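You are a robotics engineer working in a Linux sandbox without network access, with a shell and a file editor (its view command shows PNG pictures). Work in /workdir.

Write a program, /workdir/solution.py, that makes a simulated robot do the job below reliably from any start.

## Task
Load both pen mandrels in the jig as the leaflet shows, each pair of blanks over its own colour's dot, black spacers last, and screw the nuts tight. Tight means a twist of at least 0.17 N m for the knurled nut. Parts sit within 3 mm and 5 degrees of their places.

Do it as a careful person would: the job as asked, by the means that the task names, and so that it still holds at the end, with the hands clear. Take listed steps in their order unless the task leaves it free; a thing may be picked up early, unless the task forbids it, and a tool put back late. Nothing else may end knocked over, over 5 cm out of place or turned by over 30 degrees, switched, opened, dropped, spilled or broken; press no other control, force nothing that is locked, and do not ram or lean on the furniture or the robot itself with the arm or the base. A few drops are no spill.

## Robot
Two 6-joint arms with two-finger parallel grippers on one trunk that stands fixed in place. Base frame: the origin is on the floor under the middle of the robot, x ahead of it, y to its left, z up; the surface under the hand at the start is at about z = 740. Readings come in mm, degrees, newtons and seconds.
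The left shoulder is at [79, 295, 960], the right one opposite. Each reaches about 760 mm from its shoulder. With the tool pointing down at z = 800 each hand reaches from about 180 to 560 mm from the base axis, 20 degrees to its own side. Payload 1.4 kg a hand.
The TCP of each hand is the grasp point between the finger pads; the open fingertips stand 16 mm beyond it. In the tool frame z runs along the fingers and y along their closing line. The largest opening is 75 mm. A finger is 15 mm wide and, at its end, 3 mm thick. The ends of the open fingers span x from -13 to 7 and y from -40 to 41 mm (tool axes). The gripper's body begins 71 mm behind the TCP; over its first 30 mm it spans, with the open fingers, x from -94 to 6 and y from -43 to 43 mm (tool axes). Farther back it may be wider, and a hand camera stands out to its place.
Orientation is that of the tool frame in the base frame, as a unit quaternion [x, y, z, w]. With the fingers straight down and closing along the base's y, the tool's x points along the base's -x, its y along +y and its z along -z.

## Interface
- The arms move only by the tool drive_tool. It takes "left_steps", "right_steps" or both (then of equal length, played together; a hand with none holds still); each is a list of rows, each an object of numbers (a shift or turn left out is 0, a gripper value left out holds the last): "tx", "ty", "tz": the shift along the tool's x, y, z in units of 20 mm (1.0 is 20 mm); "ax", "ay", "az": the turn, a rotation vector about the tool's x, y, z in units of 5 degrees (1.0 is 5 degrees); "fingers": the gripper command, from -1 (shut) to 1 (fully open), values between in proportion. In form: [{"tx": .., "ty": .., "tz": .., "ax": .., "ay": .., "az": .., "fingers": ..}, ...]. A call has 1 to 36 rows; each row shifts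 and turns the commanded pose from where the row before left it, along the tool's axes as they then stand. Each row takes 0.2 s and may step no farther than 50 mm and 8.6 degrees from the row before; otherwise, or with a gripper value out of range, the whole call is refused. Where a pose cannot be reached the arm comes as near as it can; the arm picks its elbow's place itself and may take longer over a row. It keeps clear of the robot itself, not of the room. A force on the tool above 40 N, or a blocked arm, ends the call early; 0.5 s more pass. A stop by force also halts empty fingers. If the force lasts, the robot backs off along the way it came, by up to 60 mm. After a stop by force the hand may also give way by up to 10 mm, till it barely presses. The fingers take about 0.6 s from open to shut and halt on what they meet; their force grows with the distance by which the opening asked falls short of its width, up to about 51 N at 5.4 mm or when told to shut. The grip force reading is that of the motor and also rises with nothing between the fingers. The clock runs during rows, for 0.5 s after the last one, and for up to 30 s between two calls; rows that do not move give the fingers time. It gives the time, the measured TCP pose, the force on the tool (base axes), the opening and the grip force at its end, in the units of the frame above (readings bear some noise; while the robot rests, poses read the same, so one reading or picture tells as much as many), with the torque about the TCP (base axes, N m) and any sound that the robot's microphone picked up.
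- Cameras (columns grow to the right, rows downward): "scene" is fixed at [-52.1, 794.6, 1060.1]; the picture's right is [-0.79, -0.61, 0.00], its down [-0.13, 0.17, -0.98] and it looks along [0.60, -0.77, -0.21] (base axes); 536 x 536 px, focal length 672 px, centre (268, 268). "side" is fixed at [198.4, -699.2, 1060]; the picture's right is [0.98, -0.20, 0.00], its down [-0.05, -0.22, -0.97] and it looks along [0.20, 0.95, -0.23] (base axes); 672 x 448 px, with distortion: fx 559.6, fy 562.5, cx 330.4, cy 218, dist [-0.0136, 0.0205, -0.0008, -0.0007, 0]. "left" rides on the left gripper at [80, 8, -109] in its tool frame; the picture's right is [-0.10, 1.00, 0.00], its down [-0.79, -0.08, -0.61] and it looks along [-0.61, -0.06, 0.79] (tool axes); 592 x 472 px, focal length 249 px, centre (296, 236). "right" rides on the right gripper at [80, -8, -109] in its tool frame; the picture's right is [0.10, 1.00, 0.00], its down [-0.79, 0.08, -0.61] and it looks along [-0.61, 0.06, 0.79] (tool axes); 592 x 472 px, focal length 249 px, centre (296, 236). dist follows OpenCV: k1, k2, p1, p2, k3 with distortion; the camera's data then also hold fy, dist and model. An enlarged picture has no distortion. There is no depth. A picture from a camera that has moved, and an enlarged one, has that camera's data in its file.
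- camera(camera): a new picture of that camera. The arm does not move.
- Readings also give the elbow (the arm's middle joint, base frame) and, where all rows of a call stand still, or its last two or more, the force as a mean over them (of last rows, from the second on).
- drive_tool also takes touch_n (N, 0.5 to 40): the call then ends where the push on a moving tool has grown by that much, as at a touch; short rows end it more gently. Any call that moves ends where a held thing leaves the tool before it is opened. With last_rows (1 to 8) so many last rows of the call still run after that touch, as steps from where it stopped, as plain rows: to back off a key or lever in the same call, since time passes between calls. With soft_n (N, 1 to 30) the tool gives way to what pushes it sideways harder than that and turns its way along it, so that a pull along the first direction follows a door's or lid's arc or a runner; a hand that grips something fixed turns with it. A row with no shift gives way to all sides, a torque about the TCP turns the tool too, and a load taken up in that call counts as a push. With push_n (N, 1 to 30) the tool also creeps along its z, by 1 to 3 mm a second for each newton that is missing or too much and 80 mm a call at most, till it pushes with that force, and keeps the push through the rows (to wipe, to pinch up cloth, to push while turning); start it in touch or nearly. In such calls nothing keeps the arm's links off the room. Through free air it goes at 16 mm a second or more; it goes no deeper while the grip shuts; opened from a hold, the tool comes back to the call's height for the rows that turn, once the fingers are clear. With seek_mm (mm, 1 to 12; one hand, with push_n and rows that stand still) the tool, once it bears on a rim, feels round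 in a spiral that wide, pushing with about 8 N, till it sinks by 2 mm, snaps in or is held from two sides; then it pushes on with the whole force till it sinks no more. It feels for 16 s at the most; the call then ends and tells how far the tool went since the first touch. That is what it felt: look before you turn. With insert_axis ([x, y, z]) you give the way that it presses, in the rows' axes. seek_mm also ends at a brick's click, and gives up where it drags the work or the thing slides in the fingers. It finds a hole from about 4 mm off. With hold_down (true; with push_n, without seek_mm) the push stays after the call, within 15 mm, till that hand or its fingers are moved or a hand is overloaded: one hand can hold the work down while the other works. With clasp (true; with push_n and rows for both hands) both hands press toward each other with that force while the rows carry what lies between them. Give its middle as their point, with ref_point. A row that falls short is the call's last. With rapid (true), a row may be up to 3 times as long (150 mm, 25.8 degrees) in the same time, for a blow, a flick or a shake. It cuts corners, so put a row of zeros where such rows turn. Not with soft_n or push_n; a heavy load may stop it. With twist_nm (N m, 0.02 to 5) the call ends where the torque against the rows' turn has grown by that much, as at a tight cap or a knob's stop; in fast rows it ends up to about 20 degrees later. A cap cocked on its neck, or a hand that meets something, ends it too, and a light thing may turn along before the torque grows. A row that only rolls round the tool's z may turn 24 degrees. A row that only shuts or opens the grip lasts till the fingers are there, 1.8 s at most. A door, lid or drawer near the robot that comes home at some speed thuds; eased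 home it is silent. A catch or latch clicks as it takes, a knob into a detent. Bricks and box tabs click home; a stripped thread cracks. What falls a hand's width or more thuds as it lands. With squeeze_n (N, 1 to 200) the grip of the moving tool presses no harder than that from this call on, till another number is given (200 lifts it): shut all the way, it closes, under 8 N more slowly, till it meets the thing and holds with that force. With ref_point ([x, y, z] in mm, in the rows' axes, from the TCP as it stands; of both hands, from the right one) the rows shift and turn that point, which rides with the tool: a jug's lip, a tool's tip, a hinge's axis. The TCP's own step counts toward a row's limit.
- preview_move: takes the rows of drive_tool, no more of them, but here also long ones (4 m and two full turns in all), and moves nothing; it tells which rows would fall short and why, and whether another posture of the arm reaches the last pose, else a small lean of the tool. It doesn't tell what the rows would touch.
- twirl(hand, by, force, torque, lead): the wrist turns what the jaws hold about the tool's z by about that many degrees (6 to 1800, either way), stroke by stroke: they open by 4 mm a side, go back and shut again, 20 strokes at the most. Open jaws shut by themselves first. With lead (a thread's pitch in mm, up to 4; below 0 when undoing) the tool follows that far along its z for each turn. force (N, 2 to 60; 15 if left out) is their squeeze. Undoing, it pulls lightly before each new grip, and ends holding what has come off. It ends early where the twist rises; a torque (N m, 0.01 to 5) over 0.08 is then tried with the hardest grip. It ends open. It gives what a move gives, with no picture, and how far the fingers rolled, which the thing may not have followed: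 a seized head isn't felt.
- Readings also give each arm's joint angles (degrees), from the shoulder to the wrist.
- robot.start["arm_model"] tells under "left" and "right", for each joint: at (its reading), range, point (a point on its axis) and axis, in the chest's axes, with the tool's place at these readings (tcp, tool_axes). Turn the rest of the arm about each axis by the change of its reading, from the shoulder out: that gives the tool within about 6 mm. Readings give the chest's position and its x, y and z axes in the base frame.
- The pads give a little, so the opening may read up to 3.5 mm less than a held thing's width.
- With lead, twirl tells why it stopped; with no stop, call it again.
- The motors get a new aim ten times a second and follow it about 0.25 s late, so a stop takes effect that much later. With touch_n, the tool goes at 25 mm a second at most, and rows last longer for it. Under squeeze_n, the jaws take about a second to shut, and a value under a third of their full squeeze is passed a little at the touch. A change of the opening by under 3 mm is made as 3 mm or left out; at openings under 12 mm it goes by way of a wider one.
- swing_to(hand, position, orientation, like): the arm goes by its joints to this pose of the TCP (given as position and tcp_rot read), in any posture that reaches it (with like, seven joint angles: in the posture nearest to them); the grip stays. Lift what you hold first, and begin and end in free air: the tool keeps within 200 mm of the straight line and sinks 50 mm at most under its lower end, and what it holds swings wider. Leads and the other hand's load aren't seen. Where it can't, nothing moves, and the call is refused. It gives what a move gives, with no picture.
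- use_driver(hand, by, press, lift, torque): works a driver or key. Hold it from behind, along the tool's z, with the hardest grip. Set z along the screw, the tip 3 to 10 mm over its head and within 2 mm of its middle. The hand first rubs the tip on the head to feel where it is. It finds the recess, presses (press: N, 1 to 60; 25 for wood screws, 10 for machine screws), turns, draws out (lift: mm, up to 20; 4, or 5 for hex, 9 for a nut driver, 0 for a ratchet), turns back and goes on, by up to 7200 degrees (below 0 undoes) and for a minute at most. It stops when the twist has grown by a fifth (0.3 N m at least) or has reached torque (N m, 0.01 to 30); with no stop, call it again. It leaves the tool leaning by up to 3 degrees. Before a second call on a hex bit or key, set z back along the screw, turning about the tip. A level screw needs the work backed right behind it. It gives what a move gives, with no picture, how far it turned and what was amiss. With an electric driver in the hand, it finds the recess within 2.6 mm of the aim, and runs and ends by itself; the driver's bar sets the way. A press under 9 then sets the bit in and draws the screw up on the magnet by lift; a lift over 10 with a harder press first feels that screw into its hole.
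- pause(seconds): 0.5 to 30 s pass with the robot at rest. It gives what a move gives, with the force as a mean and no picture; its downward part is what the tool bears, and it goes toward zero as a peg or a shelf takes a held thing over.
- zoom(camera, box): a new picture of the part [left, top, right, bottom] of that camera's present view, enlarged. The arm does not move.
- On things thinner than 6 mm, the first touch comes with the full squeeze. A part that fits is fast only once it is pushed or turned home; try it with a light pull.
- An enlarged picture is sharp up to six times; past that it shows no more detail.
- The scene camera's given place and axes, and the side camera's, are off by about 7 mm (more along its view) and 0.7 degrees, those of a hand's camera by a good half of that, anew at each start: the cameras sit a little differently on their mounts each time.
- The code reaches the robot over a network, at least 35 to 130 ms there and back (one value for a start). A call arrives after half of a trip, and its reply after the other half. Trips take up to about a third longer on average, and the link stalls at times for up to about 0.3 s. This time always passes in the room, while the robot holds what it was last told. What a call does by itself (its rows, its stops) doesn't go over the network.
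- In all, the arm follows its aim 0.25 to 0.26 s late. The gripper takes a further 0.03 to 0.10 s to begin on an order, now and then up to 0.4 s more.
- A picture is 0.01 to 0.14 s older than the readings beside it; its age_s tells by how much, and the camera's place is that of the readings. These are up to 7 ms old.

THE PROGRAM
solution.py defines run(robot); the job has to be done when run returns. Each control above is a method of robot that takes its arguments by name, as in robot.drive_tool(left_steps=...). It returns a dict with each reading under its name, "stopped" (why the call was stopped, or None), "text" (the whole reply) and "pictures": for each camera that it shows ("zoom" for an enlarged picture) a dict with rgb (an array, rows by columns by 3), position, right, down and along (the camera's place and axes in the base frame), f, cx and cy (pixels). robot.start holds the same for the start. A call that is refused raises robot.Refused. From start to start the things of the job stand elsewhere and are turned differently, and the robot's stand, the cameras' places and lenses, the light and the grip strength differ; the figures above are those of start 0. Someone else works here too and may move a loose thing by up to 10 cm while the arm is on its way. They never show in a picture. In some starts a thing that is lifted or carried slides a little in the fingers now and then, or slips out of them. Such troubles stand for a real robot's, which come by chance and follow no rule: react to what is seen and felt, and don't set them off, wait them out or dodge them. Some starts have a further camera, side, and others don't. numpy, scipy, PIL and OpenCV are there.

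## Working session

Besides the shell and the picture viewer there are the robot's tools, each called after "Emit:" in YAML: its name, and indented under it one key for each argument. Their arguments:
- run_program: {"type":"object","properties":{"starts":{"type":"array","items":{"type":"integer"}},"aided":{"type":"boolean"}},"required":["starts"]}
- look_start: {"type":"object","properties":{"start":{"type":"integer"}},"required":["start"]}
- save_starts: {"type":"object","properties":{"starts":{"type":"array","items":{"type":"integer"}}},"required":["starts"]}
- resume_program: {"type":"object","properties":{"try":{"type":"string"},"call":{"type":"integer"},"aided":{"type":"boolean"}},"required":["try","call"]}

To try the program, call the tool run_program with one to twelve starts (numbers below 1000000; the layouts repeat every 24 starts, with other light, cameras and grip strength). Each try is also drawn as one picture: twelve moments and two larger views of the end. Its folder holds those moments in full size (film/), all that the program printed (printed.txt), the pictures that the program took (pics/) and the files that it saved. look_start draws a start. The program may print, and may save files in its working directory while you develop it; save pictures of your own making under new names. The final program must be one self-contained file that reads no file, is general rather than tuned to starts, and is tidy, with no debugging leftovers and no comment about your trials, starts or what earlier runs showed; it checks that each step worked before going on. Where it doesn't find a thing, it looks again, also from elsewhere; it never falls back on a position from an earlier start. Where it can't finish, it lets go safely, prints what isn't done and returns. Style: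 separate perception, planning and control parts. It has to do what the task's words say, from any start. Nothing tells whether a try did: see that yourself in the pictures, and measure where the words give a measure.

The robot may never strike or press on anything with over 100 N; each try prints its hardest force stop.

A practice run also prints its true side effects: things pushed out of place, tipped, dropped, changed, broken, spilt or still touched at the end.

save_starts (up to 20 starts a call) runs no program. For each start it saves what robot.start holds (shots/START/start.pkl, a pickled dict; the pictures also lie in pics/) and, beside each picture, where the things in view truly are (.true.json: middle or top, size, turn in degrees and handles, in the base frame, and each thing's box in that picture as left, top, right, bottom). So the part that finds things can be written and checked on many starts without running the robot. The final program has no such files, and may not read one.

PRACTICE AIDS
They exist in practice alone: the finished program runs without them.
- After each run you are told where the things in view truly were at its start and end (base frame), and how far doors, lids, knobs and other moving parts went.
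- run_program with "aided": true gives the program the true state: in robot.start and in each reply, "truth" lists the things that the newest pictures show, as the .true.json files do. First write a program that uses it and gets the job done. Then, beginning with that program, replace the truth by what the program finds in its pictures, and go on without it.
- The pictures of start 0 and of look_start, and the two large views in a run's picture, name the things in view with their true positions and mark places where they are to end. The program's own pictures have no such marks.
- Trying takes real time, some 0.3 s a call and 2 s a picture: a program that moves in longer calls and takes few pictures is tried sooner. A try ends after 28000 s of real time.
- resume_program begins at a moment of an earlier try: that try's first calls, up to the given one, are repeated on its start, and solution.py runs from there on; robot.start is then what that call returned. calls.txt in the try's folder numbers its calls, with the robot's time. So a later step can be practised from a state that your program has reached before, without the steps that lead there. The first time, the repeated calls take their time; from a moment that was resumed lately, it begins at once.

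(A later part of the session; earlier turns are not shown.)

```bash
cd /workdir && wc -l src/*.py dev/*.py && cat src/a_base.py src/b_perception.py
```

```text
  153 src/a_base.py
  505 src/b_perception.py
  213 src/c_calibration.py
  325 src/d_planning.py
  149 src/e_control.py
  117 src/f_survey.py
   94 dev/base.py
    7 dev/build.py
    8 dev/ds.py
   35 dev/ev_det.py
   21 dev/ev_plan.py
   18 dev/ev_survey.py
   34 dev/hooks.py
   36 dev/kin.py
   18 dev/lib.py
   10 dev/mont.py
   56 dev/per.py
   10 dev/sh_survey.py
   21 dev/x_pulse.py
   20 dev/x_settle.py
    7 dev/x_survey.py
   33 dev/x_sync.py
 1890 total
"""Load two pen mandrels in their jig and screw the nuts tight.

Lengths are in mm and angles in degrees, in the robot's base frame.  The file has four parts:
perception, the arms' calibration, planning and control, followed by the job itself.
"""
from copy import copy
from dataclasses import dataclass, field, replace
from functools import cached_property
from itertools import combinations, product

import cv2
import numpy as np
from scipy.sparse.csgraph import dijkstra
from scipy.spatial.transform import Rotation

# ======================================================================================
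# Dimensions of the kit and of the hand
# ======================================================================================

TABLE = 740.0
AREA = ((190.0, 760.0), (-680.0, 680.0))                         # the table within the arms' reach
UP = np.array([0.0, 0.0, 1.0])

PARTS = {"steel": (6.5, 11.0), "brass": (8.0, 12.0), "spacer": (7.5, 16.0), "nut": (12.5, 11.0),
         "yellow": (9.5, 50.0), "purple": (9.5, 50.0)}           # half width and height
BLANKS = ("yellow", "purple")
COUNTS = {"steel": 4, "brass": 2, "spacer": 2, "nut": 2, "yellow": 2, "purple": 2}
BORE, BORE_MOUTH = 3.3, 4.3

JIG_HEIGHT, JIG_HALF, JIG_FOOT = 67.0, (33.0, 85.0), (47.0, 99.0)
SOCKET_OFFSET, SOCKET_MOUTH, DOT_OFFSET, DOT_RADIUS = 55.0, 13.3, 23.5, 6.5
RACK_HEIGHT, RACK_HALF, RACK_FOOT, RACK_PITCH = 56.0, (56.0, 23.0), (80.0, 36.0), 68.0
FOOT_HEIGHT, RACK_SEAT = 8.0, 11.0
SOCKET_DEPTH, HEX_TURN = 11.0, 0.0

MANDREL, SHANK, COLLAR_TOP, THREAD = 239.0, 45.0, 70.0, 16.0     # measured from its lower end
ROD_RADIUS, COLLAR_FLAT, SHANK_RADIUS = 3.12, 11.0, 8.0

FULL_GAP = 75.0


class Trouble(Exception):
    """A step did not work."""


# ======================================================================================
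# Geometry
# ======================================================================================

def unit(v):
    return v / (np.linalg.norm(v, axis=-1, keepdims=True) + 1e-12)


def turned(vector):
    """Matrices of rotation vectors that are given in degrees."""
    vector = np.asarray(vector, float)
    flat = Rotation.from_rotvec(np.radians(vector.reshape(-1, 3))).as_matrix()
    return flat.reshape(vector.shape + (3,))


def turn_of(matrix):
    """Rotation vectors, in degrees, of matrices."""
    flat = Rotation.from_matrix(matrix.reshape(-1, 3, 3)).as_rotvec(degrees=True)
    return flat.reshape(matrix.shape[:-1])


def yawed(angle):
    return turned(np.multiply.outer(angle, UP))


def heading(angle):
    return yawed(angle)[..., 0]


def bearing(v):
    return np.degrees(np.arctan2(v[..., 1], v[..., 0]))


def wrap(angle, period=360.0):
    return (angle + period / 2) % period - period / 2


def level_distance(a, b):
    return np.linalg.norm((np.asarray(a) - b)[..., :2], axis=-1)


def tool_axes(azimuth, tilt, spin=0.0):
    """The tool leaning by tilt from straight down toward azimuth, then rolled by spin."""
    return (yawed(azimuth) @ turned(np.multiply.outer(180.0 - np.asarray(tilt), [0, 1, 0]))
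            @ yawed(spin))


def pose_of(place, axes):
    """Homogeneous matrices of places and axes."""
    place, axes = np.asarray(place, float), np.asarray(axes, float)
    pose = np.zeros(np.broadcast_shapes(place.shape[:-1], axes.shape[:-2]) + (4, 4))
    pose[..., :3, :3], pose[..., :3, 3], pose[..., 3, 3] = axes, place, 1.0
    return pose


def shifted(pose, shift):
    return pose_of(pose[..., :3, 3] + shift, pose[..., :3, :3])


def carried(pose, points):
    """Points given in a pose's own axes, in the frame of that pose."""
    return points @ np.swapaxes(pose[..., :3, :3], -1, -2) + pose[..., None, :3, 3]


def difference(goal, pose):
    """The shift and the turn that take pose to goal."""
    turn = turn_of(goal[..., :3, :3] @ np.swapaxes(pose[..., :3, :3], -1, -2))
    return np.concatenate([goal[..., :3, 3] - pose[..., :3, 3], turn], -1)


@dataclass(eq=False)
class Body:
    """A rigid thing; `at` is the middle of its lower face."""
    kind: str
    at: np.ndarray
    axes: np.ndarray = field(default_factory=lambda: np.eye(3))
    score: float = 0.0
    colours: tuple = ()

    def point(self, local):
        return self.at + np.asarray(local, float) @ self.axes.T

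    def local(self, point):
        return (point - self.at) @ self.axes

    @property
    def yaw(self):
        return bearing(self.axes[:, 0])

    @property
    def height(self):
        return {"jig": JIG_HEIGHT, "rack": RACK_HEIGHT, "mandrel": MANDREL}.get(self.kind) or PARTS[self.kind][1]

    @property
    def middle(self):
        return self.point([0, 0, self.height / 2])

    @property
    def top(self):
        return self.point([0, 0, self.height])


    @property
    def pose(self):
        return pose_of(self.at, self.axes)

    def posed(self, pose):
        return replace(self, at=pose[:3, 3].copy(), axes=pose[:3, :3].copy())

# ======================================================================================
# Perception
# ======================================================================================

def sample(image, pixels):
    """The image's values at any array of pixel places; zero outside of it."""
    flat = pixels.reshape(-1, 2).astype(np.float32)
    count = len(flat)
    width = max(1, min(count, 4096))
    padded = np.zeros((count + -count % width, 2), np.float32)
    padded[:count] = flat
    values = cv2.remap(image, padded.reshape(-1, width, 2), None, cv2.INTER_LINEAR)
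    return values.reshape(len(padded), -1)[:count].reshape(pixels.shape[:-1] + image.shape[2:])


class Edges:
    """Strength and direction of the colour edges in an image."""

    def __init__(self, rgb):
        self.colour = cv2.GaussianBlur(np.log(rgb.astype(np.float32) + 20), (0, 0), 1.0)
        across = cv2.Sobel(self.colour, -1, 1, 0, scale=1 / 8)
        down = cv2.Sobel(self.colour, -1, 0, 1, scale=1 / 8)
        add = np.ones((1, 3), np.float32)
        xx, yy, xy = (cv2.transform(p, add) for p in (across * across, down * down, across * down))
        self.tensor = np.dstack([xx, yy, xy])
        self.noise = float(max(6 * np.median((xx + yy)[::5, ::5]), 2e-4))
        self.direction = np.dstack([xx - yy, 2 * xy]) / (xx + yy + self.noise)[..., None]

    def agreement(self, pixels, normals):
        """Near 1 where an edge runs across the normal, near 0 on plain or jumbled ground."""
        seen, x, y = sample(self.direction, pixels), normals[..., 0], normals[..., 1]
        return seen[..., 0] * (x * x - y * y) + seen[..., 1] * 2 * x * y

    def nearest(self, pixels, normals, reach):
        """How far along each normal the next edge lies, and how clear it is."""
        steps = np.arange(-reach, reach + 0.01, 0.5)
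        tensor = sample(self.tensor, pixels[:, None] + normals[:, None] * steps[:, None])
        x, y = normals[:, :1], normals[:, 1:]
        slope = np.sqrt(np.maximum(0, tensor[..., 0] * x * x + tensor[..., 1] * y * y
                                   + 2 * tensor[..., 2] * x * y))
        peaks = np.zeros_like(slope)
        inner = slope[:, 1:-1]
        peaks[:, 1:-1] = inner * ((inner >= slope[:, :-2]) & (inner > slope[:, 2:]))
        merit = peaks / (peaks + 2 * self.noise ** 0.5) * np.exp(-0.85 * (steps / reach) ** 2)
        best, rows = np.clip(merit.argmax(1), 1, len(steps) - 2), np.arange(len(pixels))
        a, b, c = (slope[rows, best + k] for k in (-1, 0, 1))
        between = np.clip(0.5 * (a - c) / np.minimum(a - 2 * b + c, -1e-9), -1, 1)
        power = peaks[rows, best] ** 2
        return steps[best] + 0.5 * between, power / (power + self.noise)


class View:
    """A picture with the pose of its camera; `mask` is set where the hand hides the scene."""

    def __init__(self, picture):
        self.rgb = np.asarray(picture["rgb"])
        self.focal = picture["f"]
        self.centre = np.array([picture["cx"], picture["cy"]]) - 0.5
        self.pose = pose_of(picture["position"],
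                            turned(turn_of(np.c_[picture["right"], picture["down"], picture["along"]])))
        self.mask = None

    eye = property(lambda self: self.pose[:3, 3])
    axes = property(lambda self: self.pose[:3, :3])
    size = property(lambda self: np.array(self.rgb.shape[1::-1]))

    @cached_property
    def edges(self):
        return Edges(self.rgb)

    def forget(self):
        self.__dict__.pop("edges", None)

    def cut(self, points, border=25):
        """The part of the view round these points; None if few of them are in it."""
        shown = self.shows(points)
        if shown.mean() < 0.3:
            return None
        pixels = self.project(points[shown])
        low = np.maximum(pixels.min(0) - border, 0).astype(int)
        window = tuple(slice(low[k], int(pixels[:, k].max() + border)) for k in (1, 0))
        part = copy(self)
        part.forget()
        part.rgb, part.centre = self.rgb[window], self.centre - low
        part.mask = None if self.mask is None else self.mask[window].copy()
        return part

    def depth(self, points):
        return (points - self.eye) @ self.axes[:, 2]

    def project(self, points):
        local = (points - self.eye) @ self.axes
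        return self.centre + self.focal * local[..., :2] / np.maximum(local[..., 2:], 1.0)

    def ray(self, pixels):
        slope = (np.asarray(pixels, float) - self.centre) / self.focal
        return np.concatenate([slope, np.ones_like(slope[..., :1])], -1) @ self.axes.T

    def at_height(self, pixels, height):
        ray = self.ray(pixels)
        return self.eye + ray * (height - self.eye[2]) / np.minimum(ray[..., 2:], -1e-3)

    def open_at(self, pixels):
        inside = ((pixels > 2) & (pixels < self.size - 3)).all(-1)
        return inside if self.mask is None else inside & (sample(self.mask, pixels) == 0)

    def shows(self, points):
        return self.open_at(self.project(points)) & (self.depth(points) > 20)

    def trace(self, points, tangents):
        """Pixels and normals of a contour."""
        pixels = self.project(points)
        along = unit(self.project(points + 0.05 * tangents) - pixels)
        return pixels, np.stack([-along[..., 1], along[..., 0]], -1)


# ---- Contours: points with tangents in a thing's own axes, as seen from an eye ---------

def arc(radius, height, count, middle=0.0, half=180.0, centre=(0.0, 0.0)):
    angle = np.radians(middle + half * (2 * (np.arange(count) + 0.5) / count - 1))
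    cos, sin = np.cos(angle), np.sin(angle)
    return np.c_[centre[0] + radius * cos, centre[1] + radius * sin, np.full(count, height),
                 -sin, cos, np.zeros(count)]


def line(start, end, count):
    start, way = np.array(start, float), np.subtract(end, start)
    share = (np.arange(count)[:, None] + 0.5) / count
    return np.c_[start + way * share, np.tile(unit(way), (count, 1))]


def flanks(radius, low, high, eye, count):
    """The two lines that bound a cylinder."""
    half = np.arccos(min(1.0, radius / np.hypot(*eye[:2])))
    angles = np.arctan2(eye[1], eye[0]) + np.array([-half, half])
    return [line([x, y, low], [x, y, high], count)
            for x, y in zip(radius * np.cos(angles), radius * np.sin(angles))]


def polygon(flat, sides, centre=(0.0, 0.0)):
    """Corners of a regular polygon that has a side facing along y."""
    angle = np.pi / 2 + (np.arange(sides) + 0.5) * 2 * np.pi / sides
    return centre + np.c_[np.cos(angle), np.sin(angle)] * flat / np.cos(np.pi / sides)


def prism(corners, low, high, eye, count, upright, rounding=0.0):
    """The visible rims and the bounding edges of a prism."""
    following = np.roll(corners, -1, 0)
    way = following - corners
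    facing = (eye[0] - corners[:, 0]) * way[:, 1] - (eye[1] - corners[:, 1]) * way[:, 0] > 0
    lines = []
    for i, (a, b) in enumerate(zip(corners, following)):
        lines += [line([*a, z], [*b, z], count)
                  for z, exposed in ((high, eye[2] > high), (low, eye[2] < low))
                  if exposed or facing[i]]
        if facing[i] != facing[i - 1]:
            a = a - rounding * unit(a)
            lines.append(line([*a, low], [*a, high], upright))
    return lines


def part_contour(kind, eye, detail):
    radius, height = PARTS[kind]
    toward = bearing(eye)
    if kind in BLANKS:
        lines = prism(polygon(radius, 4), 0.1, height - 0.1, eye, 4 * detail, 9 * detail, 0.4)
    else:
        half = np.degrees(np.arccos(min(1.0, radius / np.hypot(*eye[:2]))))
        lines = flanks(radius, 0.5, height - 0.5, eye, 4 * detail)
        for z, exposed in ((height - 0.15, eye[2] > height), (0.15, eye[2] < 0)):
            lines.append(arc(radius - 0.15, z, 20 * detail) if exposed
                         else arc(radius - 0.15, z, 10 * detail, toward, half))
    for z, inward, exposed in ((height, -1.0, eye[2] > height), (0.0, 1.0, eye[2] < 0)):
        if exposed and detail == 1:
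            lines.append(arc((BORE + BORE_MOUTH) / 2, z + inward / 2, 8))
        elif exposed:
            lines += [arc(BORE_MOUTH, z, 6 * detail), arc(BORE, z + inward, 3 * detail, toward + 180, 80)]
    return lines


def jig_contour(eye, detail):
    x, y = JIG_HALF
    z = JIG_HEIGHT - 0.8
    lines = [line([s * x, 4 - y, z], [s * x, y - 4, z], 12 * detail) for s in (-1, 1)]
    for side in (-1, 1):
        lines.append(line([4 - x, side * y, z], [x - 4, side * y, z], 6 * detail))
        lines.append(arc(DOT_RADIUS, JIG_HEIGHT, 12 * detail, centre=(-DOT_OFFSET, side * SOCKET_OFFSET)))
        corners = polygon(SOCKET_MOUTH, 6, np.array([0, side * SOCKET_OFFSET]))
        lines += [line([*a, JIG_HEIGHT], [*b, JIG_HEIGHT], 2 * detail)
                  for a, b in zip(corners, np.roll(corners, -1, 0))]
    return lines


def contour(body, eye, detail=1):
    """Points and tangents, in the base frame, of the edges that a body shows to an eye."""
    eye = body.local(eye)
    if body.kind == "jig":
        lines = jig_contour(eye, detail)
    elif body.kind == "mandrel":
        lines = flanks(ROD_RADIUS, COLLAR_TOP + 3, MANDREL - THREAD, eye, 12 * detail)
    else:
        lines = part_contour(body.kind, eye, detail)
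    lines = np.vstack(lines)
    return body.point(lines[:, :3]), lines[:, 3:] @ body.axes.T


# ---- Matching contours with pictures ---------------------------------------------------

def match(body, view, detail=1, least=0.6):
    """How well the picture shows the body's contour; None if too little of it is in view."""
    points, tangents = contour(body, view.eye, detail)
    shown = view.shows(points)
    if shown.mean() < least:
        return None
    return float(view.edges.agreement(*view.trace(points, tangents))[shown].mean())


def fit(body, views, spread, reaches=(4, 3, 2, 2), detail=2, outline=contour):
    """Move a body so that its contour lies on the edges in the views.

    spread tells how far the pose may be off: three shifts and three turns about its middle.
    """
    spread = np.maximum(np.array(spread, float), 1e-4)
    moved = np.zeros(6)
    for reach in reaches:
        slopes, gaps, weights = [np.zeros((0, 6))], [[]], [[]]
        for view in views:
            points, tangents = outline(body, view.eye, detail)
            shown = view.shows(points)
            if shown.sum() < 6:
                continue
            points = points[shown]
            pixels, normals = view.trace(points, tangents[shown])
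            gap, weight = view.edges.nearest(pixels, normals, reach)
            local = (points - view.eye) @ view.axes
            inward = -(normals * local[:, :2]).sum(1) / local[:, 2]
            shift = (np.c_[normals, inward] * view.focal / local[:, 2:]) @ view.axes.T
            slopes.append(np.c_[shift, np.radians(np.cross(points - body.middle, shift))])
            gaps.append(gap)
            weights.append(weight)
        slope, gap, weight = np.vstack(slopes), np.concatenate(gaps), np.concatenate(weights)
        step = np.zeros(6)
        for scale in (reach, reach / 2, reach / 3, reach / 3):
            trust = 0.3 * weight / (1 + ((gap - slope @ step) / scale) ** 2)
            step = np.linalg.solve((slope.T * trust) @ slope + np.diag(spread ** -2.0),
                                   (slope.T * trust) @ gap - moved / spread ** 2)
        moved += step
        axes = turned(step[3:]) @ body.axes
        body = replace(body, at=body.middle + step[:3] - axes[:, 2] * body.height / 2, axes=axes)
    return body


def slide(body, view, radius, scales=(1.0,), yaws=(0.0,), step=1.0):
    """Search round the body's place in one view; scales move it along the line of sight."""
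    steps = np.arange(-radius, radius + 0.01, step)
    shifts = np.stack(np.meshgrid(steps, steps), -1).reshape(-1, 2).astype(np.float32)
    middle = view.project(body.middle)
    best = replace(body, score=-1.0)
    for yaw in yaws:
        trial = replace(body, axes=yawed(yaw) @ body.axes)
        pixels, normals = view.trace(*contour(trial, view.eye))
        for scale in scales:
            tried = (middle + (pixels - middle) * scale).astype(np.float32) + shifts[:, None]
            scores = view.edges.agreement(tried, normals.astype(np.float32)).mean(1)
            k = scores.argmax()
            if scores[k] > best.score:
                place = view.eye + view.ray(middle + shifts[k]) * view.depth(body.middle) / scale
                best = replace(trial, at=place - (body.middle - body.at), score=float(scores[k]))
    return best


# ---- Colours ---------------------------------------------------------------------------

def tint(colour):
    """Brightness, yellowness and purpleness of a colour given as logarithms over the table's."""
    red, green, blue = np.moveaxis(colour, -1, 0)
    return (red + green + blue) / 3, (red + green) / 2 - blue, (red + blue) / 2 - green


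def table_colour(view):
    """The commonest pale, plain colour in the view."""
    colour = view.edges.colour[::6, ::6].reshape(-1, 3)
    light, yellow, purple = tint(colour)
    plain = np.linalg.norm(view.edges.direction[::6, ::6], axis=-1).ravel() < 0.3
    pale = plain & (light > np.percentile(light, 90) - 0.45) & (yellow < 0.4) & (np.abs(purple) < 0.15)
    return np.median(colour[pale] if pale.sum() > 20 else colour, 0)


def colour_of(body, view):
    """The tint of a part against the table round it."""
    radius, height = PARTS[body.kind]
    toward = bearing(body.local(view.eye))
    inside = np.vstack([arc((radius + BORE_MOUTH) / 2, height, 10)]
                       + [arc(radius * 0.9, height * z, 5, toward, 55) for z in (0.3, 0.5, 0.7)])
    pixels = view.project(body.point(inside[:, :3]))
    shown = view.open_at(pixels)
    own = np.median(sample(view.edges.colour, pixels[shown] if shown.any() else pixels), 0)
    table = table_colour(view)
    rim = view.project(body.at + np.vstack([arc(radius + gap, 0, 16)[:, :3] for gap in (5, 11)]))
    around = sample(view.edges.colour, rim)
    light, yellow, purple = tint(around - table)
    bare = (light > -0.6) & (np.abs(yellow) < 0.17) & (np.abs(purple) < 0.08)
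    return (*tint(own - (np.median(around[bare], 0) if bare.sum() > 5 else table)), bare.mean())


def kinds_for(light, yellow, purple):
    if yellow > 0.38 and purple < 0.05:
        return ("brass", "nut", "yellow")
    if purple > 0.17 and yellow < 0.2:
        return ("purple",)
    if abs(purple) < 0.14 and -0.25 < yellow < 0.33:
        return ("spacer",) if light < -0.8 else ("steel",)
    return ()


# ---- Finding the loose parts -----------------------------------------------------------

def ring_kernel(radius):
    """Weights that sum up the edge directions round a circle."""
    half = int(radius + 2)
    x, y = np.meshgrid(*[np.arange(-half, half + 1.0)] * 2)
    band = np.maximum(0, 1 - np.abs(np.hypot(x, y) - radius) / 1.2)
    angle = 2 * np.arctan2(y, x)
    return [(band * wave(angle) / band.sum()).astype(np.float32) for wave in (np.cos, np.sin)]


def round_marks(view, height, cell=0.8, range_=520.0):
    """Pixels where a bore or a small round face may lie on a level plane."""
    border = np.stack(np.meshgrid(*[np.linspace(0, n, 24) for n in view.size]), -1).reshape(-1, 2)
    ground = view.at_height(border, height)
    ground = ground[level_distance(ground, view.eye) < range_]
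    if len(ground) < 20:
        return np.zeros((0, 2))
    xs, ys = (np.arange(ground[:, k].min() - 10, ground[:, k].max() + 10, cell) for k in (0, 1))
    corner = np.array([xs[0], ys[0], height]) - view.eye
    lens = np.array([[view.focal, 0, view.centre[0]], [0, view.focal, view.centre[1]], [0, 0, 1]])
    warp = lens @ view.axes.T @ np.c_[[cell, 0, 0], [0, cell, 0], corner]
    plan = cv2.warpPerspective(cv2.GaussianBlur(view.rgb, (0, 0), 0.6), warp, (len(xs), len(ys)),
                               flags=cv2.INTER_LINEAR | cv2.WARP_INVERSE_MAP,
                               borderMode=cv2.BORDER_REPLICATE)
    colour = np.log(plan.astype(np.float32) + 20)
    across, down = (cv2.Sobel(colour, -1, *order, scale=1 / 8) for order in ((1, 0), (0, 1)))
    add = np.ones((1, 3), np.float32)
    xx, yy, xy = (cv2.transform(p, add) for p in (across * across, down * down, across * down))
    total = xx + yy + view.edges.noise * 1.5
    cos, sin = (xx - yy) / total, 2 * xy / total

    def rings(*radii):
        return np.max([cv2.filter2D(cos, -1, a) + cv2.filter2D(sin, -1, b)
                       for a, b in (ring_kernel(r / cell) for r in radii)], 0)

    bore, rim = rings(3.4, 4.4), rings(6.3, 7.5)
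    merit = np.maximum(np.maximum(bore, rim), 0.65 * (bore + rim))
    rows, columns = np.nonzero((merit > 0.5) & (merit == cv2.dilate(merit, np.ones((11, 11)))))
    order = np.argsort(-merit[rows, columns])[:70]
    places = np.c_[xs[columns], ys[rows], np.full(len(rows), height)][order]
    return view.project(places[view.shows(places) & (level_distance(places, view.eye) < range_)])


def settle(body, view, slack=0.1):
    """Fit a part in one view, letting its distance vary by the share slack, and rate it."""
    distance = np.linalg.norm(body.middle - view.eye)
    spread = [slack * distance] * 3 + [0, 0, 20 if body.kind in BLANKS else 0]
    detail = 1 if view.focal / distance < 3 else 2
    body = fit(body, [view], spread, (3, 2, 2), detail)
    body.score = match(body, view, 1, 0.75) or 0.0
    *colour, bare = colour_of(body, view)
    if body.kind not in kinds_for(*colour) or bare < 0.3:
        body.score = 0.0
    return body


def find_parts(view, least=0.6):
    """The parts that stand on the table in this view."""
    table, found = table_colour(view), []
    for pixel in round_marks(view, TABLE + 12):
        face = view.project(view.at_height(pixel, TABLE + 12) + arc(5.8, 0, 12)[:, :3])
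        light, yellow, purple = tint(np.median(sample(view.edges.colour, face), 0) - table)
        kinds = kinds_for(light, yellow, purple)
        if kinds == ("steel",):
            kinds += ("spacer",)
        if light > 0.1:                                  # a face that mirrors a lamp
            kinds = ("steel", "brass", "nut")
        tried = []
        for kind in kinds:
            height = PARTS[kind][1]
            body = Body(kind, view.at_height(pixel, TABLE + height) - height * UP)
            yaws = np.arange(0, 90, 10) if kind in BLANKS else (0,)
            body = slide(body, view, 3, (0.92, 1.0, 1.08), yaws)
            if body.score > least - 0.25:
                tried.append(settle(body, view))
        found += sorted(tried, key=lambda b: -b.score)[:1]
    kept = []
    for body in sorted(found, key=lambda b: -b.score):
        pixel = view.project(body.middle)
        place = view.at_height(pixel, TABLE + body.height / 2)
        scale = view.depth(place) / view.depth(body.middle)
        body.at = place - UP * body.height / 2
        if body.score > least and 0.8 < scale < 1.25 and all(
                level_distance(body.at, other.at) > 12 for other in kept):
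            kept.append(body)
    return kept



# ---- Finding the jig and the mandrels --------------------------------------------------

def views_of(body, views):
    cuts = [view.cut(contour(body, view.eye)[0]) for view in views]
    return [cut for cut in cuts if cut is not None]


def confirm(body, views, spread, reaches=(6, 4, 3, 2)):
    """Fit a body to all views that show it, and rate it by the better half of them."""
    cuts = views_of(body, views)
    body = fit(body, cuts, spread, reaches)
    scores = sorted(match(body, cut, 1, 0.3) or 0.0 for cut in cuts)
    body.score = float(np.mean(scores[len(scores) // 2:])) if scores else 0.0
    return body


def dots(view):
    """Places on the level of the jig's plate where the view shows a yellow or a purple dot."""
    _, yellow, purple = tint(view.edges.colour - table_colour(view))
    places = []
    for blobs in ((yellow > 0.75) & (purple < -0.2), (purple > 0.25) & (yellow < 0.1)):
        _, _, stats, pixels = cv2.connectedComponentsWithStats(blobs.astype(np.uint8))
        corners = view.at_height(pixels[1:, None] + [[0, 0], [1, 0], [0, 1]], TABLE + JIG_HEIGHT)
        cell = np.abs(np.cross(corners[:, 1] - corners[:, 0], corners[:, 2] - corners[:, 0])[:, 2])
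        share = stats[1:, cv2.CC_STAT_AREA] * cell / (np.pi * DOT_RADIUS ** 2)
        places.append(corners[(share > 0.5) & (share < 1.7), 0])
    view.forget()
    return places


def find_jig(views):
    """The jig, with its y toward the purple dot; None if it is not seen."""
    tried = []
    for view in views:
        for yellow, purple in product(*dots(view)):
            if abs(level_distance(yellow, purple) - 2 * SOCKET_OFFSET) < 8:
                for side in (1, -1):
                    axes = yawed(bearing(purple - yellow) - 90 * side)
                    at = (yellow + purple) / 2 + axes @ [DOT_OFFSET, 0, -JIG_HEIGHT]
                    jig = fit(Body("jig", at, axes), [view], [4, 4, 4, 0, 0, 3], (6, 4, 3, 2))
                    jig.score, jig.colours = match(jig, view, 1, 0.5) or 0.0, ("yellow", "purple")[::side]
                    tried.append(jig)
        view.forget()
    best = max(tried, key=lambda jig: jig.score, default=None)
    return confirm(best, views, [4, 4, 3, 0, 0, 3]) if best and best.score > 0.5 else None


def find_rods(views, count, cell=3.0):
    """The likeliest places of upright mandrels, voted for by the upright edges in the views."""
    xs, ys = np.arange(*AREA[0], cell), np.arange(*AREA[1], cell)
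    grid = np.stack(np.meshgrid(xs, ys, [0.0], indexing="ij"), -1).reshape(-1, 3).astype(np.float32)
    votes, chances = np.zeros(len(grid)), np.zeros(len(grid))
    for view in views:
        blurred = cv2.GaussianBlur(view.edges.direction, (0, 0), 2.5)
        near = np.nonzero(view.shows(grid + (TABLE + 110) * UP))[0]
        for height in np.arange(90, 200, 12):
            pixels, normals = view.trace(grid[near] + (TABLE + height) * UP, UP)
            shown, (x, y), seen = view.open_at(pixels), normals.T, sample(blurred, pixels)
            votes[near] += shown * np.clip(seen[:, 0] * (x * x - y * y) + 2 * seen[:, 1] * x * y, 0, 0.5)
            chances[near] += shown
        view.forget()
    merit = (votes / (chances + 8)).reshape(len(xs), len(ys))
    peaks = np.flatnonzero(merit == cv2.dilate(merit, np.ones((13, 13))))
    return grid[peaks[np.argsort(-merit.ravel()[peaks])[:count]]]


def find_mandrels(views):
    """The two mandrels and their rack; None if they are not seen."""
    rods = [confirm(Body("mandrel", place + (TABLE + RACK_SEAT) * UP), views, [3, 3, 0, 0, 0, 0])
            for place in find_rods(views, 6)]
    pairs = [(a, b) for a, b in combinations(rods, 2)
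             if abs(level_distance(a.at, b.at) - RACK_PITCH) < 7 and min(a.score, b.score) > 0.4]
    if not pairs:
        return None
    a, b = max(pairs, key=lambda pair: pair[0].score + pair[1].score)
    axes = yawed(bearing(b.at - a.at))
    return replace(a, axes=axes), replace(b, axes=axes), Body("rack", (a.at + b.at) / 2 - RACK_SEAT * UP, axes)


# ---- The hand's own fingertips ---------------------------------------------------------

def find_fingertips(views, expected):
    """Pixels of the two dark fingertips, in views that differ only in what lies behind them."""
    grey = np.percentile([cv2.cvtColor(view.rgb, cv2.COLOR_RGB2GRAY) for view in views], 80, axis=0)
    tips = []
    for column, row in expected.astype(int):
        top, left = max(row - 60, 0), column - 70
        patch = grey[top:, left:column + 70]
        dark, light = np.percentile(patch, 3), np.median(patch)
        cover = np.clip((light - patch) / (light - dark) * 1.6 - 0.3, 0, 1)
        _, labels = cv2.connectedComponents((cover > 0.5).astype(np.uint8))
        finger = labels == np.bincount(labels[-1], minlength=2)[1:].argmax() + 1
        cover *= cv2.dilate(finger.astype(np.uint8), np.ones((3, 3)))
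        if not 200 < cover.sum() < 6000:
            return None
        end = np.interp(30.0, cover.sum(1).cumsum(), np.arange(len(cover)) + 0.5)
        cap = cover[:int(end) + 6].sum(0)
        tips.append([left + cap @ np.arange(len(cap)) / cap.sum(), top + end])
    return np.array(tips)
```

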